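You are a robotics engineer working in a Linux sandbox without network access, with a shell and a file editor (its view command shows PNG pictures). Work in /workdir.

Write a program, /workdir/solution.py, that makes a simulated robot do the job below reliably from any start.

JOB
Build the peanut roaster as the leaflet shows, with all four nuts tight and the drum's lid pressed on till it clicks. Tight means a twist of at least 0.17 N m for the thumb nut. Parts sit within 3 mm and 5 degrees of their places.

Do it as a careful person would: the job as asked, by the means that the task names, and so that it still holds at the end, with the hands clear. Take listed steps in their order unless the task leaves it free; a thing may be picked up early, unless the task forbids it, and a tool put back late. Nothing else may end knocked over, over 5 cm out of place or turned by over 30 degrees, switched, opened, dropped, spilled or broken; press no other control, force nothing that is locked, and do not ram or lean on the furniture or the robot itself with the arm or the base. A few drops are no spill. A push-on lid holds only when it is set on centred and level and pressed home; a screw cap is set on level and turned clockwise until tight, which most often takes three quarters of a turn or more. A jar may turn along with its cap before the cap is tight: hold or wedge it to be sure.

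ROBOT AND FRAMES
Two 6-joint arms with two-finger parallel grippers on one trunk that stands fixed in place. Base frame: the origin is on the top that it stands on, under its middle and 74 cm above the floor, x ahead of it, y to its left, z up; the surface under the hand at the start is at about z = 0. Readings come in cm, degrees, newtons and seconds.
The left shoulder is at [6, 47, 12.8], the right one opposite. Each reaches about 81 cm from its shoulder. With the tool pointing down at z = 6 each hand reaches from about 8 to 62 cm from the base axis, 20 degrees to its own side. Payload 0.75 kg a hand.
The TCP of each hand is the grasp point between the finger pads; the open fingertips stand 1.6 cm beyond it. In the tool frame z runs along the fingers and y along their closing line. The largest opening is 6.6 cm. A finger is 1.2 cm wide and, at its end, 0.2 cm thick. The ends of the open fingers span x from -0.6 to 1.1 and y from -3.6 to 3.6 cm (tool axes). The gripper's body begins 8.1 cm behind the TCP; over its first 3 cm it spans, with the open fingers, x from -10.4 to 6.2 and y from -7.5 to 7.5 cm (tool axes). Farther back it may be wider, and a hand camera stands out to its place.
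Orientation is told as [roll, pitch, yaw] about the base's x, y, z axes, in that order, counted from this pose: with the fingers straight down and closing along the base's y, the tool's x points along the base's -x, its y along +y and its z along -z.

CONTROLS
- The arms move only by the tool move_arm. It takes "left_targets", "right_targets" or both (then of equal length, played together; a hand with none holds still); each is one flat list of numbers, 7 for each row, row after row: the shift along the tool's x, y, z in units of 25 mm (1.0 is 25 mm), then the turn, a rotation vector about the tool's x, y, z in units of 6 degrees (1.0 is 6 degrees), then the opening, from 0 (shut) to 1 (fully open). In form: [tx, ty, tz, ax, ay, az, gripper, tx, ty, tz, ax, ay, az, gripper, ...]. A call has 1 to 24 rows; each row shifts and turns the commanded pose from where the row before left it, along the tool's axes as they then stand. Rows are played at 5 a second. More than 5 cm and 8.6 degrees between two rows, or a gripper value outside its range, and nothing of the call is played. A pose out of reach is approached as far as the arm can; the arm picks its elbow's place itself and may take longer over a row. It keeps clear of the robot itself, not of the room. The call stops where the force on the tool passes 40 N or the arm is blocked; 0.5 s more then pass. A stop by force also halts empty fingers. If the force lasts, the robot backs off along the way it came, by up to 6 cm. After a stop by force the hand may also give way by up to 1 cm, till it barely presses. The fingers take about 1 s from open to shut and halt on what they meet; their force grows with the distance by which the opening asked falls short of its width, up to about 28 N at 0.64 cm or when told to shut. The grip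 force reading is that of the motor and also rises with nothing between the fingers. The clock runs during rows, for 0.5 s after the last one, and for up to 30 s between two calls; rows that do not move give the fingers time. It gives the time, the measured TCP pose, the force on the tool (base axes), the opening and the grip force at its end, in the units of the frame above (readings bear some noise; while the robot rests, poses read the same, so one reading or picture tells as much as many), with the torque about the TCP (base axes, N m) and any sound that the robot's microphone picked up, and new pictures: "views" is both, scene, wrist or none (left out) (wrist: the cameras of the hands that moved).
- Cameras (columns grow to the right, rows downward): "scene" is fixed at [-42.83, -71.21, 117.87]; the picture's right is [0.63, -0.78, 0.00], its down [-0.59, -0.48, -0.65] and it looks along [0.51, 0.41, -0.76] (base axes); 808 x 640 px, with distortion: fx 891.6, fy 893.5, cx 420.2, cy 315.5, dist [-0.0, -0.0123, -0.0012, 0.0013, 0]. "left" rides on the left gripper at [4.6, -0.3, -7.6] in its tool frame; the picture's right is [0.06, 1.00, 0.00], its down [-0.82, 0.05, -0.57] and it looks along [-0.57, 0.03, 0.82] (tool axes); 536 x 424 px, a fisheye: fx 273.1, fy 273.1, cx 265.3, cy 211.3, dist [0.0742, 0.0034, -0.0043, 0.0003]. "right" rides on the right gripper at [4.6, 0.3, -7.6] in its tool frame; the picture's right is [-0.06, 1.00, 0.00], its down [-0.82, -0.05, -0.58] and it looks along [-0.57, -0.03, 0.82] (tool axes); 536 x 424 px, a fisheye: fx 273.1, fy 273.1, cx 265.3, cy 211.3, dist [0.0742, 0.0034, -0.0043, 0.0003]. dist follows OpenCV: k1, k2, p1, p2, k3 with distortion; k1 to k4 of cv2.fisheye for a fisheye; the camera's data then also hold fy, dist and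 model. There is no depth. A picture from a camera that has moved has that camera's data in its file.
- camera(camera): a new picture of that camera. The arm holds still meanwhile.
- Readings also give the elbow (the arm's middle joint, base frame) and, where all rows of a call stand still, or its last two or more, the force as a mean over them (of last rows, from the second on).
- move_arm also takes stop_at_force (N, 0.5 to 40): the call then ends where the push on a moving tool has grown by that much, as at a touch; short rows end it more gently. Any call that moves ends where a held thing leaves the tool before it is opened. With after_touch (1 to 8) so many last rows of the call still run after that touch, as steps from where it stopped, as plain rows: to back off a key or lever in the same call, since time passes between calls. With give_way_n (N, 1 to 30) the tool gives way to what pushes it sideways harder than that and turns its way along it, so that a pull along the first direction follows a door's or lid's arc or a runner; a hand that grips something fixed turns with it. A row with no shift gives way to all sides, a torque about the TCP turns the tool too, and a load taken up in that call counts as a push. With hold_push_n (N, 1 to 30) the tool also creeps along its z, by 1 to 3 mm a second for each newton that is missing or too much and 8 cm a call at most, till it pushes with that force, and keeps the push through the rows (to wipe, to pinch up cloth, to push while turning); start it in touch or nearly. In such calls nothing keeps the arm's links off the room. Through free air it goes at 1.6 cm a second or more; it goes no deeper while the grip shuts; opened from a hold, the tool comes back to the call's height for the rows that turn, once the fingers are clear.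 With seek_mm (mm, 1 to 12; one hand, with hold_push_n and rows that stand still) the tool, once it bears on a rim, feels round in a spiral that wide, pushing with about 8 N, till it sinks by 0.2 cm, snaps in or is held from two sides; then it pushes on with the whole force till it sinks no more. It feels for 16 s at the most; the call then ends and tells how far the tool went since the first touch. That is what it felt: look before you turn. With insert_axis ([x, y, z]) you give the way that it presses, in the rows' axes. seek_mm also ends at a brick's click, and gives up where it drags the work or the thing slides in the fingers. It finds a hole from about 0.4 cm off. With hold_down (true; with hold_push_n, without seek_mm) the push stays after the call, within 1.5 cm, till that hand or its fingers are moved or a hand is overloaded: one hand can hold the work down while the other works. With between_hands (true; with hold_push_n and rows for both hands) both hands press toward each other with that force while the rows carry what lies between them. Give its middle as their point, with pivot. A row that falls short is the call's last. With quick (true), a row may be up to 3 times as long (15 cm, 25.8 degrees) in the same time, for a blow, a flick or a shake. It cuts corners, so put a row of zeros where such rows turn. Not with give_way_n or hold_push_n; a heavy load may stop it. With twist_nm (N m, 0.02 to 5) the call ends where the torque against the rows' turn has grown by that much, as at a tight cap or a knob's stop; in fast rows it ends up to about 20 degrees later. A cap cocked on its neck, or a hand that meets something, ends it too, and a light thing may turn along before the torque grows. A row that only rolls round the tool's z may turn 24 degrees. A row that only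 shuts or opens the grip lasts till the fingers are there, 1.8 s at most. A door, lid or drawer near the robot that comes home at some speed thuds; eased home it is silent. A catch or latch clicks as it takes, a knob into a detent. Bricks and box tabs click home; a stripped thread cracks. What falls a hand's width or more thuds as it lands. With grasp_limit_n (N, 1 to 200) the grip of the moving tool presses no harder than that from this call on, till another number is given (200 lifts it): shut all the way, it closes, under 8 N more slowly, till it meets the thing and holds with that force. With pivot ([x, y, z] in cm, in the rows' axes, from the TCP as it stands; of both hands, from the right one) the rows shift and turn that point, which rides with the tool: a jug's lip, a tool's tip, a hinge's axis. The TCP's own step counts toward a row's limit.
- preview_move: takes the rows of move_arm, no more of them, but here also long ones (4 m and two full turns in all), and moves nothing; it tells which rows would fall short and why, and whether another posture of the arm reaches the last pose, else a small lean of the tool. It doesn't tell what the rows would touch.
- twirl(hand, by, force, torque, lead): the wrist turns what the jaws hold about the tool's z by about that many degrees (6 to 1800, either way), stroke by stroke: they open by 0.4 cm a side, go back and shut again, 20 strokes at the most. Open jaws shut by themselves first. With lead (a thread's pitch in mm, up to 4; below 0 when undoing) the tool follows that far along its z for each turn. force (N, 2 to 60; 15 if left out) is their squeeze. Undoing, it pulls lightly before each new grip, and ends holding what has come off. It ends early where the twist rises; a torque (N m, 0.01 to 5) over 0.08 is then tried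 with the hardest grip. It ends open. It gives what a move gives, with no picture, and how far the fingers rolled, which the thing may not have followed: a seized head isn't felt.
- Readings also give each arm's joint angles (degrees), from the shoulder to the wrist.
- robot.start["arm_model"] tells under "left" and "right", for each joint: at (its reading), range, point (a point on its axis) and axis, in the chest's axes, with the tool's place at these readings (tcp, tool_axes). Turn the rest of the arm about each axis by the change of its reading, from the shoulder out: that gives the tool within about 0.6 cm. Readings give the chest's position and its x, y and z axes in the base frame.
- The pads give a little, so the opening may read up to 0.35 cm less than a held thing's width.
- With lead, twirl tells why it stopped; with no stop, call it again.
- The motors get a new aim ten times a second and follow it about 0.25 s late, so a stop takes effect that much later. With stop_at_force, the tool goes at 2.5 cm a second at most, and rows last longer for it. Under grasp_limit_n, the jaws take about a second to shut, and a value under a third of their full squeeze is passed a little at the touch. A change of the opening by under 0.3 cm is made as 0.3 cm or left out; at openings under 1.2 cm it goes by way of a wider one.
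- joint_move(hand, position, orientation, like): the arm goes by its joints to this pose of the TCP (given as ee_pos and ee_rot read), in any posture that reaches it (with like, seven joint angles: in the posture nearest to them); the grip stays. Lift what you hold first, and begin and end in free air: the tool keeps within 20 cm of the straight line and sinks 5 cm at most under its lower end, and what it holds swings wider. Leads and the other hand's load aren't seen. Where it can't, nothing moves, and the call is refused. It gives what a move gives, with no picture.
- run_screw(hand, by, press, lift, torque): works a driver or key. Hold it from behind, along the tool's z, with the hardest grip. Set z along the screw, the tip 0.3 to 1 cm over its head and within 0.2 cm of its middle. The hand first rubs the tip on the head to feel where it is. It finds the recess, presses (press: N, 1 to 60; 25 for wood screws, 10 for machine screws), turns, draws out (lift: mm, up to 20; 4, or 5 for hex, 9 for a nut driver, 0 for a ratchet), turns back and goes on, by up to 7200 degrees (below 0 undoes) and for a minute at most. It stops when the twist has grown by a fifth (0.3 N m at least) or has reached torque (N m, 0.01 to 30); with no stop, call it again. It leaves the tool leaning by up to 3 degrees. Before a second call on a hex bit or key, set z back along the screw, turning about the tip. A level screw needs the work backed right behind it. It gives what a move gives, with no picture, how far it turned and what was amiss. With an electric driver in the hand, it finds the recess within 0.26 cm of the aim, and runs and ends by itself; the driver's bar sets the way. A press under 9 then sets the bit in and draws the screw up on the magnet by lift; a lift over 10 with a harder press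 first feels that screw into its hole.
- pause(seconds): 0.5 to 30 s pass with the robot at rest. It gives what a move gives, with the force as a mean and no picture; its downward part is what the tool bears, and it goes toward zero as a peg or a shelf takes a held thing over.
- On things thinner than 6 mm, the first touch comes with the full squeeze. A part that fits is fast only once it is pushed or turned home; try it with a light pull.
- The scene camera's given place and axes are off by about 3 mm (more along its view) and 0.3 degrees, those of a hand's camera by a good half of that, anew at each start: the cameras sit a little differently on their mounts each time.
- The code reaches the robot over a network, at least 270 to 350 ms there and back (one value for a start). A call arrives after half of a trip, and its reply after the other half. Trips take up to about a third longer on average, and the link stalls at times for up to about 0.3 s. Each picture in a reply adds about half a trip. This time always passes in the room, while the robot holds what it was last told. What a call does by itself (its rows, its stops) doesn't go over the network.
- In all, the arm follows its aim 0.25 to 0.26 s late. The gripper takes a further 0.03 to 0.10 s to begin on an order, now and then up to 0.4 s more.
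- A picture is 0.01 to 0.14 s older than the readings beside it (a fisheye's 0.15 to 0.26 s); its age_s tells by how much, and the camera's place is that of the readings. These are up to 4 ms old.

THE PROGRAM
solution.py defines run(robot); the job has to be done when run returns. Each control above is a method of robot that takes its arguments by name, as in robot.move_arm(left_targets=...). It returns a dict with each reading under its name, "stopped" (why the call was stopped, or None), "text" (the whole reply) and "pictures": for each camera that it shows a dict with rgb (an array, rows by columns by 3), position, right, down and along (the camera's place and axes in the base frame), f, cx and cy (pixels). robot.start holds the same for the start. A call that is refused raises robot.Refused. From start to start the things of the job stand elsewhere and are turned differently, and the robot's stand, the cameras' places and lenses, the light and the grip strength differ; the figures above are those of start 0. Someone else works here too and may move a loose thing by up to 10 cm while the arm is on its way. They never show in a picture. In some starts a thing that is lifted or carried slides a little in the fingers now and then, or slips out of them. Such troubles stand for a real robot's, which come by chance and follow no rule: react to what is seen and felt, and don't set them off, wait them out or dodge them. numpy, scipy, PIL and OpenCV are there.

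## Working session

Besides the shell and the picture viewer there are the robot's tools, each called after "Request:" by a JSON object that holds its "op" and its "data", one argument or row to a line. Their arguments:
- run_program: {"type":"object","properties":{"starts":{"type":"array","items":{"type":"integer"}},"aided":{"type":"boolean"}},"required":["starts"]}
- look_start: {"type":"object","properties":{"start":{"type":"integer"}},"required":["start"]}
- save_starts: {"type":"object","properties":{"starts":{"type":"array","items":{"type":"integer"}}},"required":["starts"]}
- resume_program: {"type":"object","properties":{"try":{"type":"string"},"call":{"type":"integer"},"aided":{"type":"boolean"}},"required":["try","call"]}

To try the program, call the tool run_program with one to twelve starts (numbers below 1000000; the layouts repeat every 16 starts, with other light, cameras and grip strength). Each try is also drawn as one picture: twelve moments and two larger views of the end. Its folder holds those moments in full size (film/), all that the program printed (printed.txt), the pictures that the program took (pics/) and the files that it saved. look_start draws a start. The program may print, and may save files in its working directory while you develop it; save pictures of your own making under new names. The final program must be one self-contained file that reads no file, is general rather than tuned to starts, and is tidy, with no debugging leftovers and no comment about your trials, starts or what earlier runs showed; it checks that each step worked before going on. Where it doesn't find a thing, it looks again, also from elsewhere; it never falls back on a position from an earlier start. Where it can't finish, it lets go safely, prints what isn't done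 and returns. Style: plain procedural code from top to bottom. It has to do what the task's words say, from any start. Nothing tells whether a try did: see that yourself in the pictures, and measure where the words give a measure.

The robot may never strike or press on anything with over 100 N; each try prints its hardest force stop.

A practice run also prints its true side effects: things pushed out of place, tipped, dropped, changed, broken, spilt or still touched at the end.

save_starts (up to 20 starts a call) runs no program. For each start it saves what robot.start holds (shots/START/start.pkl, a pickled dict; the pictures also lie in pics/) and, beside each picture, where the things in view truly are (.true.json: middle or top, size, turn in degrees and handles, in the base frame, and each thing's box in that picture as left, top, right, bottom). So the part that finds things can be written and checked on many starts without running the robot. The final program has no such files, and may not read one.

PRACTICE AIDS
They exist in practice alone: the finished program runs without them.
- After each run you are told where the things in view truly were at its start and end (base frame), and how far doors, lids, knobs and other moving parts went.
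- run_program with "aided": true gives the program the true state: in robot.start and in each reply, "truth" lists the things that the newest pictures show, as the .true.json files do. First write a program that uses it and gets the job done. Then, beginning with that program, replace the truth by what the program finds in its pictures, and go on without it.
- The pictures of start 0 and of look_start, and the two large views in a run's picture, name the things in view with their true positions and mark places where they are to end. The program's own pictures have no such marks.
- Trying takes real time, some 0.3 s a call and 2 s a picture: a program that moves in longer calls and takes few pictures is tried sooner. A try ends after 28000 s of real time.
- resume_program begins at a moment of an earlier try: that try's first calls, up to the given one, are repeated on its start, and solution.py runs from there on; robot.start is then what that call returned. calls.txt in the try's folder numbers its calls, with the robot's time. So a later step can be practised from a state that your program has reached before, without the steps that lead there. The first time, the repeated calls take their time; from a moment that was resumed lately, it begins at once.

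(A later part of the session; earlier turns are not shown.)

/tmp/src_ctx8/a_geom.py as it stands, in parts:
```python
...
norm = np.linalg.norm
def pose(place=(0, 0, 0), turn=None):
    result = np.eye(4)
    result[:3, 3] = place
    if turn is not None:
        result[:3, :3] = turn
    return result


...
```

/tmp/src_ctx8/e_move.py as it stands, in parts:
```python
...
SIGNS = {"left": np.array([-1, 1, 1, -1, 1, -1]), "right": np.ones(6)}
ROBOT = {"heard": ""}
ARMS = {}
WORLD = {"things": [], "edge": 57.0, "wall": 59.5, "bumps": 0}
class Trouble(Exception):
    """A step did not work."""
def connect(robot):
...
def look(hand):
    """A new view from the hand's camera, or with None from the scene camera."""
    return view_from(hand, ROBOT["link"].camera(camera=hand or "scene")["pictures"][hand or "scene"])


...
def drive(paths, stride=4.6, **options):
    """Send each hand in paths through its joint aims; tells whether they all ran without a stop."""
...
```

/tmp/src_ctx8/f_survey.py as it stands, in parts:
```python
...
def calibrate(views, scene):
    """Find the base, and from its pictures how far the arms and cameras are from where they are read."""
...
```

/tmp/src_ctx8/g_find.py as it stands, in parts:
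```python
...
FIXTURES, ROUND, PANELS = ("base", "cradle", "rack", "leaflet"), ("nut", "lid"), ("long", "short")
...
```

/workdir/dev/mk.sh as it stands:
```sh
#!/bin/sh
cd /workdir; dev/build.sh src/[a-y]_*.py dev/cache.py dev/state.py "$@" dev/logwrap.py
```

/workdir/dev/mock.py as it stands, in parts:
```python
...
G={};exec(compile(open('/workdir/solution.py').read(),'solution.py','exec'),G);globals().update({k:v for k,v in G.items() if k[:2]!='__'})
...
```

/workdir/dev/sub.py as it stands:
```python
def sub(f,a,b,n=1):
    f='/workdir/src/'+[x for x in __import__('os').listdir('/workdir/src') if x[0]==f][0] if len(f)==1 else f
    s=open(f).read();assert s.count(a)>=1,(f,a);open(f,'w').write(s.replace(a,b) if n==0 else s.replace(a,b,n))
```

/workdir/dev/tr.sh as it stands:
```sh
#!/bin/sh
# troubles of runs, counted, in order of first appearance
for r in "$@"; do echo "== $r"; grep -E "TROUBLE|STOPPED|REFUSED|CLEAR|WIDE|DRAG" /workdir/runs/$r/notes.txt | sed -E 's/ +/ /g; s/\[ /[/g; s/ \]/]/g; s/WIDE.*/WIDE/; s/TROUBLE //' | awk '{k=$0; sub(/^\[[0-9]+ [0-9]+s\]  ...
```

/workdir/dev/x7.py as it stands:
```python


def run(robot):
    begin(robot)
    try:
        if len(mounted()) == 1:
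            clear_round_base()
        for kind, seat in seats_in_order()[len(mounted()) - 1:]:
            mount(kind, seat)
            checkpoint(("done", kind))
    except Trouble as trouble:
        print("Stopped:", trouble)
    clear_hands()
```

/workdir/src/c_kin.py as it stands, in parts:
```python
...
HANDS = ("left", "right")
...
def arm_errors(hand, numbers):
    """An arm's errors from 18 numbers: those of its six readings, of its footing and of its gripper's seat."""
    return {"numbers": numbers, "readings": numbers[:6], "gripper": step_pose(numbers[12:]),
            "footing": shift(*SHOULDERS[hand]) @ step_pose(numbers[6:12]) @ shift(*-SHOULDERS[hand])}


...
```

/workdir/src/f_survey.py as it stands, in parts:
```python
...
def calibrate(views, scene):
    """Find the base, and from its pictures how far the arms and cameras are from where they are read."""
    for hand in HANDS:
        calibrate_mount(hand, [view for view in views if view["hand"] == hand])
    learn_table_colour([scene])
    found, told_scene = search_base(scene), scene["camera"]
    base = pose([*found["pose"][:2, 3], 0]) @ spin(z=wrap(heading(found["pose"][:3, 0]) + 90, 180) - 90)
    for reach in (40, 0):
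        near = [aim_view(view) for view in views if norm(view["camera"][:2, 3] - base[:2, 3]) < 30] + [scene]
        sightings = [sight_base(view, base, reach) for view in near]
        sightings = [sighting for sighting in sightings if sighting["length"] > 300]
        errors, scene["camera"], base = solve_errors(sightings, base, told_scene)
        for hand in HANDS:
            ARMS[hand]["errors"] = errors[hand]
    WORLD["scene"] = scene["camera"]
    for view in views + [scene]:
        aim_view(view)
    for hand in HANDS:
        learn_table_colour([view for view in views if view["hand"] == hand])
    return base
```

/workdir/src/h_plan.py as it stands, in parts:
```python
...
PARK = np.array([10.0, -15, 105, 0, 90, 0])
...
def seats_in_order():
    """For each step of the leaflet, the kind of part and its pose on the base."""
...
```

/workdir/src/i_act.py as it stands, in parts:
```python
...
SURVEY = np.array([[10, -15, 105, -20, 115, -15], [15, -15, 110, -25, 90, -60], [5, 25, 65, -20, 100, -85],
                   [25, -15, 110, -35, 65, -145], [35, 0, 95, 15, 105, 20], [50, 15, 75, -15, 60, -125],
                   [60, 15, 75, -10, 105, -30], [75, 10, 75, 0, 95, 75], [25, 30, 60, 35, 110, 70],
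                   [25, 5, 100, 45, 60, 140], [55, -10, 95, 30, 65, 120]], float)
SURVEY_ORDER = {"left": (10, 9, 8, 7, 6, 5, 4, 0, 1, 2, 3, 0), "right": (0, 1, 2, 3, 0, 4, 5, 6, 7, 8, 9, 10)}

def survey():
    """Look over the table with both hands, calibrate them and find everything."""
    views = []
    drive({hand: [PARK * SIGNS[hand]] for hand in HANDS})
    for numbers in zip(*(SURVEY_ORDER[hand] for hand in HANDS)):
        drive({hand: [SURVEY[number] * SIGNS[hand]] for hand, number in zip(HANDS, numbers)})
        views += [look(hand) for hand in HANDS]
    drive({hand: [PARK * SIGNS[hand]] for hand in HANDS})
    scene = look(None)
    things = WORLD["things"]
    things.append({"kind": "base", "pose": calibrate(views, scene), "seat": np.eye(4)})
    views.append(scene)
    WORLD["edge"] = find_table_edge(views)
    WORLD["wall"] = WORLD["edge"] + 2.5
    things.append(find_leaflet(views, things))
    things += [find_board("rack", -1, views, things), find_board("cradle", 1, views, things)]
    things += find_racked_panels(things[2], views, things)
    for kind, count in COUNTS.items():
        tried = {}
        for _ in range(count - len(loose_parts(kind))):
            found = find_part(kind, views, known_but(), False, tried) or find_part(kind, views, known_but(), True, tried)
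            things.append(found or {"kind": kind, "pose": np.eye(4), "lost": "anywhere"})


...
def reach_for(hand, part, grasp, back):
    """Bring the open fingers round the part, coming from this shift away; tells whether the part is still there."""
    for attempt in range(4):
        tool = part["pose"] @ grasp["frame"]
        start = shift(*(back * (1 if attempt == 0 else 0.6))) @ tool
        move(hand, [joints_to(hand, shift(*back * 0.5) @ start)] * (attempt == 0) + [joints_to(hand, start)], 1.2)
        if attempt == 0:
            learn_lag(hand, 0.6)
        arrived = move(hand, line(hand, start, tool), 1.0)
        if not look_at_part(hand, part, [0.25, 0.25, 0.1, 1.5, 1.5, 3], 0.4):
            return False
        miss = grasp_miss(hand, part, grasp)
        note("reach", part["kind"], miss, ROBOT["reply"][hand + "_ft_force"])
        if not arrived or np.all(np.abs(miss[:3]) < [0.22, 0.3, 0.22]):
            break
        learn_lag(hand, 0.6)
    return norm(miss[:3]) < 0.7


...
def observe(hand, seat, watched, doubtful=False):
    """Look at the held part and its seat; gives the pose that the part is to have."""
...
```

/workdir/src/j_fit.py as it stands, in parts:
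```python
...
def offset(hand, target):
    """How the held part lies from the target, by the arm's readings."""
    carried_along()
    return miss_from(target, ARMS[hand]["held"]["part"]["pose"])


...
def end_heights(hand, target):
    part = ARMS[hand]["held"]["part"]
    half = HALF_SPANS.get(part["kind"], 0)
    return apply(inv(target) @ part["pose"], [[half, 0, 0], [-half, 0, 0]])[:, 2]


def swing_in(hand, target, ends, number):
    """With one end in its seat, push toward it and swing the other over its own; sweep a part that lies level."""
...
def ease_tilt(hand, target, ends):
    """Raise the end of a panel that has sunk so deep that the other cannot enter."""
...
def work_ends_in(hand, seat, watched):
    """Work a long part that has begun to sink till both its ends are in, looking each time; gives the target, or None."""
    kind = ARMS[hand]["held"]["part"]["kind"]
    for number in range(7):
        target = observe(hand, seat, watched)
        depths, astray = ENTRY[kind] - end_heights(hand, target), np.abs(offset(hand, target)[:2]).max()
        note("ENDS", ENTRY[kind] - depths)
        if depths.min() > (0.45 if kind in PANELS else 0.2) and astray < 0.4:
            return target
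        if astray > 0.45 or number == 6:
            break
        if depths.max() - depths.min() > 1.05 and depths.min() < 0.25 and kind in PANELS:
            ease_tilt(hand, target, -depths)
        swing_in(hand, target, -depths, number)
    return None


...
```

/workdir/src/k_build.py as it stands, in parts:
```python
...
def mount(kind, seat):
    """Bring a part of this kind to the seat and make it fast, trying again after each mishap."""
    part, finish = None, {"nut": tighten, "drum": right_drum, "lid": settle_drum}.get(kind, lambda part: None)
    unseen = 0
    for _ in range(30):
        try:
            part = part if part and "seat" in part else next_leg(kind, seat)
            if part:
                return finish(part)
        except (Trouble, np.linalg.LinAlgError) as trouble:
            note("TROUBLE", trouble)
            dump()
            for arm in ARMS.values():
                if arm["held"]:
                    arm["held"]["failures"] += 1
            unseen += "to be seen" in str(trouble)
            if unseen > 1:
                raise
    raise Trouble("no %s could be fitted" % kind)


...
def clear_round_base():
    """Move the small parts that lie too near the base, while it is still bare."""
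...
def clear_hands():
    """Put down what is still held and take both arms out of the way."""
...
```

```bash
cd /workdir && cat > /tmp/e3.py <<'E'
exec(open('dev/sub.py').read())
sub('i','''        if not arrived or np.all(np.abs(miss[:3]) < [0.22, 0.3, 0.22]):
            break''','''        landed = miss[2] < -0.6 and norm(ROBOT["reply"][hand + "_ft_force"]) > 15
        if landed or not arrived or np.all(np.abs(miss[:3]) < [0.22, 0.3, 0.22]):
            break''')
sub('f','''    """Find the base, and from its pictures how far the arms and cameras are from where they are read."""
    for hand in HANDS:
''','''    """Find the base, and from its pictures how far the arms and cameras are from where they are read; gives its pose, or None."""
    for hand in HANDS:
''')
sub('f','''    WORLD["scene"] = scene["camera"]
''','''    if len(sightings) < 5 or np.median([sighting["score"] for sighting in sightings]) < 0.3:
        for hand in HANDS:
            ARMS[hand]["errors"] = arm_errors(hand, np.zeros(18))
        return None
    WORLD["scene"] = scene["camera"]
''')
s=open('src/i_act.py').read()
a=s.index('def survey():');b=s.index('    WORLD["edge"] = find_table_edge')
s=s[:a]+'''def find_base():
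    """Look over the table with both hands, from other places too if the base does not show; gives the views and the base's pose."""
    for aside in (0, 6, 12):
        views = []
        drive({hand: [PARK * SIGNS[hand]] for hand in HANDS})
        for numbers in zip(*(SURVEY_ORDER[hand] for hand in HANDS)):
            drive({hand: [(SURVEY[number] + [0, 0, 0, aside, 0, aside]) * SIGNS[hand]] for hand, number in zip(HANDS, numbers)})
            views += [look(hand) for hand in HANDS]
        drive({hand: [PARK * SIGNS[hand]] for hand in HANDS})
        scene = look(None)
        frame = calibrate(views, scene)
        if frame is not None:
            return views + [scene], frame
    raise Trouble("the base is not to be seen")


def survey():
    """Calibrate the arms and find everything on the table."""
    views, frame = find_base()
    things = WORLD["things"]
    things.append({"kind": "base", "pose": frame, "seat": np.eye(4)})
'''+s[b:]
open('src/i_act.py','w').write(s)
sub('k','except (Trouble, np.linalg.LinAlgError) as trouble:','except (Trouble, ValueError) as trouble:')
open('src/z_run.py','w').write('''

def run(robot):
    connect(robot)
    steps = seats_in_order()
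    try:
        survey()
        clear_round_base()
        while steps:
            mount(*steps[0])
            steps.pop(0)
    except Trouble as trouble:
        print("Stopped because %s. Not done: %s." % (trouble, ", ".join(kind for kind, _ in steps)))
    clear_hands()
''')
E
python /tmp/e3.py; ls -la --time-style=full-iso cache | grep -v st_ | awk '{print $6,$7,$9}' | cut -c1-19,30-; head -c 60 runs/02[0-2]*/printed.txt | tr -d '\n' | sed 's/==> runs\//\n/g' | cut -c1-50; dev/mk.sh dev/x7.py && timeout 500 python dev/mock.py 7 | tail -5; grep -c . /tmp/mock/notes.txt; grep TROUBLE /tmp/mock/notes.txt | head
```

```text
  
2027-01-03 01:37:54 .
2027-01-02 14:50:05 ..
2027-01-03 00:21:36 216d963d22.pkl
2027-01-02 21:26:52 3be883ea6b.pkl
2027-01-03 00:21:25 48b97f9ec8.pkl
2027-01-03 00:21:46 6e40aa5e4d.pkl
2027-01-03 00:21:27 9162828df9.pkl
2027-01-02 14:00:35 93927d0bf3.pkl
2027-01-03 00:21:18 a1416eb2e5.pkl
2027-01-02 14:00:34 a92f91ab59.pkl
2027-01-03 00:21:38 c71941ed01.pkl
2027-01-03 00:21:15 c7a8f93e81.pkl
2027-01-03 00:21:39 d4447f5816.pkl
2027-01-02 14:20:38 de8c1e3441.pkl
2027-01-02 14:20:20 e8d63d6c41.pkl
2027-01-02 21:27:00 edbd7daa29.pkl

020_start1/printed.txt <==de8c1e3441 bas0.00 lea0.
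020_start12/printed.txt <==edbd7daa29 bas0.00 lea0
020_start2/printed.txt <==e8d63d6c41 bas0.00 lea0.
020_start3/printed.txt <==3be883ea6b bas0.00 lea0.
021_start1/printed.txt <==real 2732 cpu 118
022_start10/printed.txt <==d4447f5816 bas0.00 lea0
022_start11/printed.txt <==a1416eb2e5 bas0.00 lea0
022_start13/printed.txt <==9162828df9 bas0.00 lea0
022_start5/printed.txt <==48b97f9ec8 bas0.00 lea0.
022_start6/printed.txt <==c7a8f93e81 bas0.00 lea0.
022_start7/printed.txt <==216d963d22 bas0.00 lea0.
022_start8/printed.txt <==c71941ed01 bas0.00 lea0.
022_start9/printed.txt <==6e40aa5e4d bas0.00 lea0.
2939 solution.py
216d963d22 bas0.00 lea0.83 rac0.64 cra0.75 lon0.73 lon0.68 sho0.78 sho0.72 dru0.72 pan0.93 bri0.86 bri0.92 lid0.86 bea0.83 bea0.80 nut0.95 nut0.91 nut0.95 nut0.84 bar1.01 bar0.97 bar0.94 bar0.95
real 95 cpu 121
1036
[148 202s] TROUBLE the long did not go in
[157 212s] TROUBLE the long did not go in
[166 222s] TROUBLE the long did not go in
[175 231s] TROUBLE the long did not go in
[184 241s] TROUBLE the long did not go in
[193 251s] TROUBLE the long did not go in
[202 261s] TROUBLE the long did not go in
[240 312s] TROUBLE the long did not go in
[249 321s] TROUBLE the long did not go in
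[258 331s] TROUBLE the long did not go in
```

```bash
cd /workdir && cat > /tmp/e4.py <<'E'
exec(open('dev/sub.py').read())
sub('j','if astray > 0.45 or number == 6:','if astray > (0.45 if depths.max() > 0.6 else 0.9) or number == 6:')
E
python /tmp/e4.py; cd cache; rm 3be883ea6b.pkl 93927d0bf3.pkl a92f91ab59.pkl de8c1e3441.pkl e8d63d6c41.pkl edbd7daa29.pkl; cd ..; dev/mk.sh dev/x7.py && timeout 500 python dev/mock.py 7 | tail -2;  grep -c CHECKP /tmp/mock/notes.txt; grep TROUBLE /tmp/mock/notes.txt | head -5;grep -c RESULT /tmp/mock/notes.txt; grep -m8 -E "ENDS|eased" /tmp/mock/notes.txt | tail -4
```

```text
2939 solution.py
216d963d22 bas0.00 lea0.83 rac0.64 cra0.75 lon0.73 lon0.68 sho0.78 sho0.72 dru0.72 pan0.93 bri0.86 bri0.92 lid0.86 bea0.83 bea0.80 nut0.95 nut0.91 nut0.95 nut0.84 bar1.01 bar0.97 bar0.94 bar0.95
real 91 cpu 117
0
[148 202s] TROUBLE the long did not go in
[157 212s] TROUBLE the long did not go in
[166 222s] TROUBLE the long did not go in
[175 231s] TROUBLE the long did not go in
[184 241s] TROUBLE the long did not go in
18
[147 200s] ENDS [4.53 4.77]
[156 210s] ENDS [4.53 4.77]
[165 220s] ENDS [4.53 4.77]
[174 230s] ENDS [4.53 4.77]
```

```bash
cd /workdir && cat > /tmp/hook.py <<'E'
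_w=G['work_ends_in']
def w(hand,seat,watched):
    if ARMS[hand]['held']['part']['kind'] in PANELS:
        t=observe(hand,seat,watched);ease_tilt(hand,t,np.array([-1.4,0]));print('eased',end_heights(hand,t),offset(hand,t))
        swing_in(hand,t,np.array([-1.4,0]),0);print('swung',end_heights(hand,t),offset(hand,t))
    return _w(hand,seat,watched)
G['work_ends_in']=w
E
timeout 500 python dev/mock.py 7 /tmp/hook.py | tail -10 | cut -c1-150;  grep TROUBLE /tmp/mock/notes.txt | head -5;grep -c RESULT /tmp/mock/notes.txt
```

```text
216d963d22 bas0.00 lea0.83 rac0.64 cra0.75 lon0.73 lon0.68 sho0.78 sho0.72 dru0.72 pan0.93 bri0.86 bri0.92 lid0.86 bea0.83 bea0.80 nut0.95 nut0.91 nut
eased [4.58 5.28] [ 0.1  -0.    4.93  0.    2.4  -0.  ]
swung [4.17 4.89] [ 0.17  0.13  4.53  0.8   2.48 -0.89]
eased [4.59 5.29] [ 0.1   0.    4.94  0.    2.41 -0.  ]
swung [4.16 4.93] [ 0.13  0.15  4.54  0.65  2.61 -0.88]
eased [4.61 5.31] [ 0.1  -0.01  4.96 -0.    3.75  0.01]
swung [3.2  3.73] [ 0.17  0.13  3.46 -1.16  2.88 -1.39]
eased [4.6 5.3] [ 0.1  -0.01  4.95 -0.01  3.75  0.  ]
swung [4.21 4.91] [ 0.17  0.13  4.56 -0.01  3.76 -1.4 ]
real 67 cpu 84
18
```

Request:
{"op": "run_program", "data": {
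  "starts": [5,7,8,9,11,14,15,2],
  "aided": true
}}

```text
start 5: the program ran to its end; ended at 1864 s after 1108 calls; force stops 0; side effects: none; picture: runs/024_start5/film.png
truly, at the start (base frame, cm): roaster base middle [31.5, 4.3, 4.1], turned -88.0 degrees; ash pan middle [35.2, 40.0, 2.0], turned -92.0 degrees; grate bar middle [21.7, -36.1, 2.1], turned -113.0 degrees; grate bar middle [16.3, -25.0, 1.0], turned 94.0 degrees; grate bar middle [26.4, -12.3, 1.0], turned 144.0 degrees; grate bar middle [49.4, -44.9, 1.0], turned 17.0 degrees; long side panel middle [41.0, -17.9, 3.6], turned 2.0 degrees; short end panel middle [42.2, -25.4, 3.6], turned 2.0 degrees; red bridge middle [42.0, -34.7, 4.0], turned -88.0 degrees; brass bearing middle [23.8, 52.3, 1.4], turned 72.0 degrees; long side panel middle [41.1, -21.7, 3.6], turned 2.0 degrees; short end panel middle [42.3, -29.2, 3.6], turned 2.0 degrees; red bridge middle [32.4, -38.2, 4.0], turned -177.0 degrees; brass bearing middle [34.6, 23.2, 2.4], turned -92.0 degrees; roasting drum middle [46.2, 32.7, 7.6], turned -92.0 degrees; thumb nut middle [29.0, 27.1, 1.8], turned -158.0 degrees
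truly, at the end (base frame, cm): roaster base middle [31.5, 4.3, 4.1], turned -88.0 degrees; ash pan middle [31.6, 4.4, 2.0], turned -88.0 degrees; grate bar middle [31.5, 6.0, 3.0], turned 2.0 degrees; grate bar middle [31.6, 2.8, 3.0], turned -178.0 degrees; grate bar middle [31.7, -0.4, 3.0], turned 2.0 degrees; grate bar middle [31.5, 9.2, 3.0], turned 2.0 degrees; long side panel middle [37.3, 4.5, 3.6], turned 92.0 degrees; short end panel middle [31.2, 13.1, 3.6], turned 2.0 degrees; red bridge middle [31.3, 13.2, 9.2], turned -88.0 degrees; brass bearing middle [31.2, 13.2, 11.4], turned 92.0 degrees; long side panel middle [25.7, 4.2, 3.6], turned 92.0 degrees; short end panel middle [31.9, -4.5, 3.6], turned 2.0 degrees; red bridge middle [31.7, -4.5, 9.2], turned 92.0 degrees; brass bearing middle [31.7, -4.5, 11.4], turned -88.0 degrees; roasting drum middle [31.6, 1.0, 11.1], turned -89.0 degrees; thumb nut middle [37.0, 13.3, 7.7], turned -149.0 degrees
48b97f9ec8 bas0.00 lea0.82 rac0.67 cra0.63 lon0.80 lon0.66 sho0.69 sho0.75 dru0.67 pan0.86 bri0.92 bri0.90 lid0.79 bea0.77 bea0.72 nut0.86 nut0.86 nut0.85 nut0.85 bar1.02 bar0.86 bar0.90 bar0.89
real 3806 cpu 114

start 7: the program ran to its end; ended at 2011 s after 1134 calls; force stops 0; side effects: none; picture: runs/024_start7/film.png
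truly, at the start (base frame, cm): roaster base middle [35.1, 1.0, 4.1], turned -93.0 degrees; ash pan middle [35.2, 38.8, 2.0], turned -90.0 degrees; grate bar middle [17.1, -21.8, 0.4], turned 98.0 degrees; grate bar middle [22.4, -37.1, 2.0], turned 30.0 degrees; grate bar middle [19.0, -11.8, 1.0], turned -165.0 degrees; grate bar middle [23.9, -29.5, 2.0], turned -12.0 degrees; long side panel middle [41.4, -20.7, 3.6], turned -12.0 degrees; short end panel middle [40.8, -28.4, 3.6], turned -12.0 degrees; red bridge middle [45.3, -38.3, 4.0], turned -110.0 degrees; brass bearing middle [18.8, 37.9, 1.4], turned 145.0 degrees; long side panel middle [40.6, -24.4, 3.6], turned -12.0 degrees; short end panel middle [40.0, -32.1, 3.6], turned -12.0 degrees; red bridge middle [40.2, -45.4, 4.0], turned 103.0 degrees; brass bearing middle [35.2, 22.0, 2.4], turned -90.0 degrees; roasting drum middle [51.7, 40.6, 5.2], turned 114.0 degrees; thumb nut middle [25.8, 21.2, 1.8], turned 150.0 degrees
truly, at the end (base frame, cm): roaster base middle [35.2, 1.0, 4.1], turned -93.0 degrees; ash pan middle [35.2, 1.1, 2.0], turned 87.0 degrees; grate bar middle [35.4, 5.8, 3.0], turned -3.0 degrees; grate bar middle [35.3, 2.7, 3.0], turned 177.0 degrees; grate bar middle [34.9, -3.8, 3.0], turned 178.0 degrees; grate bar middle [35.1, -0.5, 3.0], turned 177.0 degrees; long side panel middle [41.0, 0.8, 3.6], turned 87.0 degrees; short end panel middle [35.6, 9.8, 3.6], turned -3.0 degrees; red bridge middle [35.7, 9.8, 9.2], turned 87.0 degrees; brass bearing middle [35.6, 9.8, 11.4], turned 87.0 degrees; long side panel middle [29.4, 1.3, 3.6], turned 87.0 degrees; short end panel middle [34.8, -7.8, 3.6], turned -3.0 degrees; red bridge middle [34.8, -7.8, 9.2], turned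 87.0 degrees; brass bearing middle [34.7, -7.8, 11.4], turned -93.0 degrees; roasting drum middle [35.0, -2.1, 11.1], turned -93.0 degrees; thumb nut middle [41.4, 9.5, 7.7], turned 153.0 degrees
216d963d22 bas0.00 lea0.83 rac0.64 cra0.75 lon0.73 lon0.68 sho0.78 sho0.72 dru0.72 pan0.93 bri0.86 bri0.92 lid0.86 bea0.83 bea0.80 nut0.95 nut0.91 nut0.95 nut0.84 bar1.01 bar0.97 bar0.94 bar0.95
real 3995 cpu 169

start 8: the program ran to its end; ended at 2056 s after 1179 calls; force stops 0; side effects: none; picture: runs/024_start8/film.png
truly, at the start (base frame, cm): roaster base middle [31.5, 3.0, 4.1], turned -90.0 degrees; ash pan middle [35.2, 38.8, 2.0], turned -90.0 degrees; grate bar middle [19.0, -17.9, 0.4], turned -89.0 degrees; grate bar middle [16.1, -22.6, 1.0], turned 82.0 degrees; grate bar middle [30.9, -10.3, 1.0], turned -2.0 degrees; grate bar middle [25.9, -28.7, 2.0], turned -2.0 degrees; long side panel middle [41.6, -16.9, 3.6], turned -2.0 degrees; short end panel middle [42.4, -24.6, 3.6], turned -2.0 degrees; red bridge middle [32.5, -48.6, 3.0], turned -76.0 degrees; brass bearing middle [27.2, 50.0, 1.1], turned 2.0 degrees; long side panel middle [41.5, -20.7, 3.6], turned -2.0 degrees; short end panel middle [42.2, -28.4, 3.6], turned -2.0 degrees; red bridge middle [24.3, -34.9, 4.0], turned 104.0 degrees; brass bearing middle [35.2, 22.0, 2.4], turned -90.0 degrees; roasting drum middle [46.5, 31.9, 7.6], turned -90.0 degrees; thumb nut middle [33.2, 50.1, 0.8], turned -5.0 degrees
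truly, at the end (base frame, cm): roaster base middle [31.5, 3.0, 4.1], turned -90.0 degrees; ash pan middle [31.5, 3.0, 2.0], turned -90.0 degrees; grate bar middle [31.5, 7.8, 3.0], turned -180.0 degrees; grate bar middle [31.5, 1.5, 3.0], turned 0.0 degrees; grate bar middle [31.5, -1.7, 3.0], turned 0.0 degrees; grate bar middle [31.5, 4.7, 3.0], turned -180.0 degrees; long side panel middle [37.2, 3.0, 3.6], turned 90.0 degrees; short end panel middle [31.5, 11.7, 3.6], turned 0.0 degrees; red bridge middle [31.5, -5.7, 9.2], turned -90.0 degrees; brass bearing middle [31.5, 11.8, 11.4], turned -90.0 degrees; long side panel middle [25.7, 3.0, 3.6], turned 90.0 degrees; short end panel middle [31.5, -5.8, 3.6], turned 0.0 degrees; red bridge middle [31.4, 11.9, 9.2], turned -90.0 degrees; brass bearing middle [31.5, -5.8, 11.4], turned -90.0 degrees; roasting drum middle [31.5, -0.2, 11.1], turned -90.0 degrees; thumb nut middle [37.3, 11.8, 7.7], turned -113.0 degrees
c71941ed01 bas0.00 lea0.80 rac0.68 cra0.70 lon0.85 lon0.80 sho0.74 sho0.78 dru0.71 pan0.93 bri0.90 bri0.91 lid0.87 bea0.91 bea0.91 nut0.92 nut0.96 nut0.90 nut0.91 bar0.91 bar0.91 bar1.00 bar0.89
real 3966 cpu 172

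start 9: the program ran to its end; ended at 2047 s after 1160 calls; force stops 1, the hardest at 45 N; side effects: none; picture: runs/024_start9/film.png
truly, at the start (base frame, cm): roaster base middle [30.2, 0.3, 4.1], turned -95.0 degrees; ash pan middle [33.1, 43.2, 2.0], turned 78.0 degrees; grate bar middle [17.8, -0.3, 1.0], turned 75.0 degrees; grate bar middle [42.1, 6.5, 1.0], turned -75.0 degrees; grate bar middle [18.5, -22.0, 1.6], turned -148.0 degrees; grate bar middle [23.0, -41.2, 2.0], turned -165.0 degrees; long side panel middle [42.1, -22.6, 3.6], turned -9.0 degrees; short end panel middle [41.9, -30.2, 3.6], turned -9.0 degrees; red bridge middle [39.9, -39.3, 4.0], turned -99.0 degrees; brass bearing middle [38.7, 17.7, 2.4], turned -146.0 degrees; long side panel middle [41.5, -26.3, 3.6], turned -9.0 degrees; short end panel middle [41.3, -34.0, 3.6], turned -9.0 degrees; red bridge middle [36.9, -45.4, 4.0], turned 99.0 degrees; brass bearing middle [35.3, 21.9, 2.4], turned -89.0 degrees; roasting drum middle [55.8, 42.9, 4.2], turned 117.0 degrees; thumb nut middle [19.5, 46.0, 1.0], turned 4.0 degrees
truly, at the end (base frame, cm): roaster base middle [30.3, 0.4, 4.1], turned -95.0 degrees; ash pan middle [30.3, 0.3, 2.0], turned -95.0 degrees; grate bar middle [29.8, -4.4, 3.0], turned -5.0 degrees; grate bar middle [30.1, -1.3, 3.0], turned 175.0 degrees; grate bar middle [30.7, 5.1, 3.0], turned 175.0 degrees; grate bar middle [30.4, 2.0, 3.0], turned -5.0 degrees; long side panel middle [36.0, -0.1, 3.6], turned 85.0 degrees; short end panel middle [31.0, 9.2, 3.6], turned -5.0 degrees; red bridge middle [31.0, 9.2, 9.2], turned -95.0 degrees; brass bearing middle [29.5, -8.4, 11.4], turned -95.0 degrees; long side panel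 middle [24.5, 0.8, 3.6], turned 85.0 degrees; short end panel middle [29.6, -8.4, 3.6], turned -5.0 degrees; red bridge middle [29.6, -8.4, 9.2], turned 85.0 degrees; brass bearing middle [31.0, 9.2, 11.4], turned -95.0 degrees; roasting drum middle [30.0, -2.8, 11.1], turned -95.0 degrees; thumb nut middle [25.2, 9.6, 7.7], turned 166.0 degrees
6e40aa5e4d bas0.00 lea0.70 rac0.57 cra0.73 lon0.77 lon0.63 sho0.70 sho0.72 dru0.64 pan0.90 bri0.80 bri0.77 lid0.80 bea0.81 bea0.81 nut0.89 nut0.85 nut0.88 nut0.85 bar0.84 bar0.84 bar0.83 bar0.83
real 3978 cpu 143

start 11: the program ran to its end; ended at 2131 s after 1237 calls; force stops 0; side effects: none; picture: runs/024_start11/film.png
truly, at the start (base frame, cm): roaster base middle [32.7, -1.0, 4.1], turned -92.0 degrees; ash pan middle [34.7, 45.3, 1.8], turned 54.0 degrees; grate bar middle [43.5, -6.3, 1.0], turned -88.0 degrees; grate bar middle [16.1, -24.9, 1.0], turned 143.0 degrees; grate bar middle [52.6, -38.7, 1.7], turned -152.0 degrees; grate bar middle [22.6, -40.8, 2.0], turned 110.0 degrees; long side panel middle [42.0, -22.5, 3.6], turned 0.0 degrees; short end panel middle [43.0, -30.1, 3.6], turned 0.0 degrees; red bridge middle [33.0, -39.3, 4.0], turned -78.0 degrees; brass bearing middle [45.5, 5.2, 1.4], turned 142.0 degrees; long side panel middle [42.0, -26.3, 3.6], turned 0.0 degrees; short end panel middle [43.0, -33.9, 3.6], turned 0.0 degrees; red bridge middle [36.2, -47.5, 4.0], turned 56.0 degrees; brass bearing middle [35.4, 17.9, 2.4], turned -89.0 degrees; roasting drum middle [58.2, 39.2, 4.2], turned 87.0 degrees; thumb nut middle [19.5, 37.0, 1.1], turned 59.0 degrees
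truly, at the end (base frame, cm): roaster base middle [32.2, -1.5, 4.1], turned -89.0 degrees; ash pan middle [32.3, -1.5, 2.0], turned -89.0 degrees; grate bar middle [32.3, -6.3, 3.0], turned -179.0 degrees; grate bar middle [32.4, -3.1, 3.0], turned 1.0 degrees; grate bar middle [32.1, 3.3, 3.0], turned -179.0 degrees; grate bar middle [32.2, 0.1, 3.0], turned 1.0 degrees; long side panel middle [38.1, -1.4, 3.6], turned 91.0 degrees; short end panel middle [32.1, 7.3, 3.6], turned -179.0 degrees; red bridge middle [32.1, 7.4, 9.2], turned -89.0 degrees; brass bearing middle [32.3, -10.3, 11.4], turned -89.0 degrees; long side panel middle [26.4, -1.6, 3.6], turned 91.0 degrees; short end panel middle [32.4, -10.3, 3.6], turned 1.0 degrees; red bridge middle [32.3, -10.3, 9.2], turned 91.0 degrees; brass bearing middle [32.1, 7.4, 11.4], turned -90.0 degrees; roasting drum middle [32.3, -4.5, 11.1], turned -90.0 degrees; thumb nut middle [26.3, 7.2, 7.7], turned -126.0 degrees
a1416eb2e5 bas0.00 lea0.83 rac0.59 cra0.81 lon0.79 lon0.71 sho0.75 sho0.71 dru0.76 pan0.94 bri0.82 bri0.91 lid0.86 bea0.86 bea0.73 nut0.91 nut0.93 nut0.92 nut0.80 bar0.93 bar0.88 bar0.83 bar0.83
real 4359 cpu 151

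start 14: the program ran to its end; ended at 1061 s after 535 calls; force stops 0; side effects: none; picture: runs/024_start14/film.png
truly, at the start (base frame, cm): roaster base middle [33.7, 1.5, 4.1], turned -98.0 degrees; ash pan middle [34.1, 37.5, 2.0], turned -93.0 degrees; grate bar middle [45.7, -34.4, 2.0], turned 163.0 degrees; grate bar middle [26.7, -22.1, 2.0], turned 0.0 degrees; grate bar middle [27.0, -37.5, 2.0], turned 9.0 degrees; grate bar middle [21.5, -13.6, 1.0], turned -14.0 degrees; long side panel middle [42.0, -17.5, 3.6], turned 0.0 degrees; short end panel middle [43.0, -25.0, 3.6], turned 0.0 degrees; red bridge middle [42.5, -53.5, 3.0], turned -105.0 degrees; brass bearing middle [49.1, 3.5, 1.4], turned -85.0 degrees; long side panel middle [42.0, -21.3, 3.6], turned 0.0 degrees; short end panel middle [43.0, -28.8, 3.6], turned 0.0 degrees; red bridge middle [56.9, -32.8, 3.0], turned -177.0 degrees; brass bearing middle [33.1, 20.7, 2.4], turned -93.0 degrees; roasting drum middle [44.9, 29.9, 7.6], turned -93.0 degrees; thumb nut middle [20.7, 47.9, 0.8], turned -48.0 degrees
truly, at the end (base frame, cm): 
ff495b30d7 bas0.00 lea0.80 rac0.67 cra0.63 lon0.78 lon0.63 sho0.75 sho0.77 dru0.64 pan0.84 bri0.89 bri0.91 lid0.76 bea0.75 bea0.72 nut0.83 nut0.81 nut0.81 nut0.80 bar0.91 bar0.96 bar0.90 bar0.90
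Stopped: no bar could be fitted
real 2579 cpu 676

start 15: the program ran to its end; ended at 2094 s after 1203 calls; force stops 0; side effects: none; picture: runs/024_start15/film.png
truly, at the start (base frame, cm): roaster base middle [31.7, 0.2, 4.1], turned -86.0 degrees; ash pan middle [35.2, 38.8, 2.0], turned -90.0 degrees; grate bar middle [18.3, -16.1, 1.0], turned 53.0 degrees; grate bar middle [36.7, -37.5, 2.0], turned -176.0 degrees; grate bar middle [39.3, -49.0, 1.0], turned 160.0 degrees; grate bar middle [26.3, -24.1, 2.0], turned 61.0 degrees; long side panel middle [41.8, -16.9, 3.6], turned 1.0 degrees; short end panel middle [43.0, -24.5, 3.6], turned 1.0 degrees; red bridge middle [45.6, -33.7, 4.0], turned -88.0 degrees; brass bearing middle [22.0, 53.1, 1.4], turned -42.0 degrees; long side panel middle [41.9, -20.7, 3.6], turned 1.0 degrees; short end panel middle [43.0, -28.3, 3.6], turned 1.0 degrees; red bridge middle [36.8, -41.7, 4.0], turned 87.0 degrees; brass bearing middle [35.2, 22.0, 2.4], turned -90.0 degrees; roasting drum middle [46.5, 31.9, 7.6], turned -90.0 degrees; thumb nut middle [26.4, 46.6, 1.8], turned -154.0 degrees
truly, at the end (base frame, cm): roaster base middle [31.6, 0.2, 4.1], turned -85.0 degrees; ash pan middle [31.6, 0.1, 2.0], turned -85.0 degrees; grate bar middle [32.1, -4.6, 3.0], turned 5.0 degrees; grate bar middle [31.5, 1.7, 3.0], turned 5.0 degrees; grate bar middle [31.3, 4.9, 3.0], turned 5.0 degrees; grate bar middle [31.7, -1.4, 3.0], turned 5.0 degrees; long side panel middle [37.4, 0.7, 3.6], turned 95.0 degrees; short end panel middle [30.9, 9.0, 3.6], turned 5.0 degrees; red bridge middle [30.9, 9.0, 9.2], turned -86.0 degrees; brass bearing middle [30.9, 9.0, 11.4], turned -86.0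 degrees; long side panel middle [25.9, -0.3, 3.6], turned 95.0 degrees; short end panel middle [32.4, -8.5, 3.6], turned 5.0 degrees; red bridge middle [32.3, -8.6, 9.2], turned 95.0 degrees; brass bearing middle [32.3, -8.7, 11.4], turned 95.0 degrees; roasting drum middle [31.9, -3.0, 11.1], turned -86.0 degrees; thumb nut middle [25.1, 8.5, 7.7], turned 161.0 degrees
3fd4594d17 bas0.00 lea0.77 rac0.61 cra0.57 lon0.74 lon0.77 sho0.70 sho0.74 dru0.61 pan0.80 bri0.93 bri0.91 lid0.00 bea0.72 bea0.64 nut0.81 nut0.82 nut0.79 nut0.82 bar0.97 bar0.94 bar1.01 bar0.98
real 4057 cpu 241

start 2: the program ran to its end; ended at 1845 s after 1099 calls; force stops 0; side effects: none; picture: runs/024_start2/film.png
truly, at the start (base frame, cm): roaster base middle [30.8, 3.0, 4.1], turned -89.0 degrees; ash pan middle [35.6, 36.9, 2.0], turned 96.0 degrees; grate bar middle [44.2, -39.0, 2.0], turned 166.0 degrees; grate bar middle [33.4, -37.5, 2.0], turned 97.0 degrees; grate bar middle [22.2, -11.1, 1.0], turned -164.0 degrees; grate bar middle [16.8, -23.9, 1.0], turned -47.0 degrees; long side panel middle [42.0, -17.3, 3.6], turned 0.0 degrees; short end panel middle [43.0, -25.0, 3.6], turned 0.0 degrees; red bridge middle [26.3, -30.5, 4.0], turned -17.0 degrees; brass bearing middle [42.8, 11.3, 1.4], turned 33.0 degrees; long side panel middle [42.0, -21.2, 3.6], turned 0.0 degrees; short end panel middle [43.0, -28.8, 3.6], turned 0.0 degrees; red bridge middle [51.6, -47.2, 0.9], turned 88.0 degrees; brass bearing middle [35.2, 22.0, 2.4], turned -90.0 degrees; roasting drum middle [46.5, 31.9, 7.6], turned -90.0 degrees; thumb nut middle [32.1, 17.9, 1.8], turned 63.0 degrees
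truly, at the end (base frame, cm): roaster base middle [30.9, 3.0, 4.1], turned -89.0 degrees; ash pan middle [30.9, 3.1, 2.0], turned -89.0 degrees; grate bar middle [30.9, 8.0, 3.0], turned 1.0 degrees; grate bar middle [30.9, 4.7, 3.0], turned -179.0 degrees; grate bar middle [31.1, -1.7, 3.0], turned -179.0 degrees; grate bar middle [31.1, 1.5, 3.0], turned 1.0 degrees; long side panel middle [36.7, 3.2, 3.6], turned 91.0 degrees; short end panel middle [30.8, 11.8, 3.6], turned 1.0 degrees; red bridge middle [30.8, 11.9, 9.2], turned -89.0 degrees; brass bearing middle [30.9, 11.9, 11.4], turned 91.0 degrees; long side panel middle [25.1, 3.0, 3.6], turned 91.0 degrees; short end panel middle [31.1, -5.7, 3.6], turned 1.0 degrees; red bridge middle [31.1, -5.7, 9.2], turned 91.0 degrees; brass bearing middle [31.1, -5.7, 11.4], turned -89.0 degrees; roasting drum middle [31.0, -0.1, 11.1], turned -89.0 degrees; thumb nut middle [25.2, -5.8, 7.7], turned -5.0 degrees
e8d63d6c41 bas0.00 lea0.79 rac0.66 cra0.66 lon0.74 lon0.73 sho0.67 sho0.72 dru0.72 pan0.92 bri0.92 bri0.95 lid0.88 bea0.81 bea0.75 nut0.91 nut0.89 nut0.94 nut0.91 bar0.98 bar0.99 bar0.92 bar0.93
real 3588 cpu 170
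```

```bash
cd /workdir && dev/tr.sh 024_start5 024_start7 024_start8 024_start9 024_start11 024_start14 024_start15 024_start2 | grep -v "held thing left"; for s in 5 7 8 9 11 15 2; do grep -E "LID" runs/024_start$s/notes.txt | tail -1 | sed -E 's/ +/ /g'; done
```

```text
== 024_start5
2x the long did not go in @ 165 182
1x the left hand could not take the long @ 192
== 024_start7
1x the short has slid in the fingers @ 221
1x the nut slipped out @ 366
4x no free way for the left arm @ 1065 1067 1069 1071
== 024_start8
1x the bar slipped out @ 32
1x the long did not go in @ 185
1x the nut slipped out @ 399
1x the bearing did not go in @ 1069
== 024_start9
1x the bar slipped out @ 90
2x the long slipped out @ 169 221
1x STOPPED move_arm stopped in row 3 (left hand): the force on the tool passed its limit at 4 @ 859
== 024_start11
1x the short did not go in @ 230
4x the drum has slid in the fingers @ 1109 1115 1120 1125
1x WIDE @ 1120
2x the lid did not go in @ 1182 1207
== 024_start14
1x the bar does not sit right @ 117
20x the bar did not go in @ 151 163 176 191 203 215
1x the bar has slid in the fingers @ 450
1x the bar slipped out @ 451
30x DRAG bar @ 533 533 533 533 533 533
30x the bar lies where it cannot be taken @ 533 533 533 533 533 533
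== 024_start15
1x the lid has slid in the fingers @ 1162
== 024_start2
1x the pan was not where it had been seen @ 41
[1105 1853s] LID 0.45 [ 0.01 0.01 0. -0.58 -0.03 -0.08] -0.77 -0.62 [1]
[1131 2001s] LID 0.44 [ 0.1 0.04 -0.03 -1.67 -0.9 -0.01] -0.88 -0.49 [1]
[1176 2045s] LID 0.55 [ 0. -0.02 0.02 -0.44 0.6 0.17] 1.08 0.86 [1]
[1157 2036s] LID 0.44 [ 0.03 0.07 -0.04 -1.51 1.12 0.04] -2.75 -1.92 [3]
[1234 2121s] LID 0.44 [ 0.1 0.13 0.03 1.14 -0.08 0.03] -1.71 -0.21 [1]
[1200 2084s] LID 0.46 [ 0.01 -0.01 0.01 -1.01 -0.49 0.02] -1.19 -1.32 [1]
[1096 1834s] LID 0.53 [ 0.05 -0.01 -0.04 0.14 0.17 0.04] 1.87 1.79 [3]
```

```bash
cd /workdir && python dev/ins.py long,short $(ls runs | grep -E "^024") | cut -c1-150 | awk '/OK$/{n[$3]++; next} {print} END{for(k in n) print k, n[k], "OK"}'; grep -c eased runs/024*/notes.txt | tr '\n' ' '
```

```text
11 224 short 5.21 sw 2 F5 2:[4.25 5.3 ] h 0 [] the short did not go in
5 148 long 5.47 5.47 sw 8 F9 2:[5.11 5.11] 5:[5.16 4.33] 8:[5.51 4. ] h 0 [] the long did not go in
5 178 long 4.65 sw 0 F2 0:[5.33 4.4 ] h 0 [] the long did not go in
8 174 long 5.13 sw 5 F8 2:[5.24 4.62] 5:[5.5 4.39] h 0 [] the long did not go in
short 14 OK
long 14 OK
runs/024_start11/notes.txt:1 runs/024_start14/notes.txt:0 runs/024_start15/notes.txt:0 runs/024_start2/notes.txt:0 runs/024_start5/notes.txt:0 runs/024_start7/notes.txt:0 runs/024_start8/notes.txt:0 runs/024_start9/notes.txt:0 
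```

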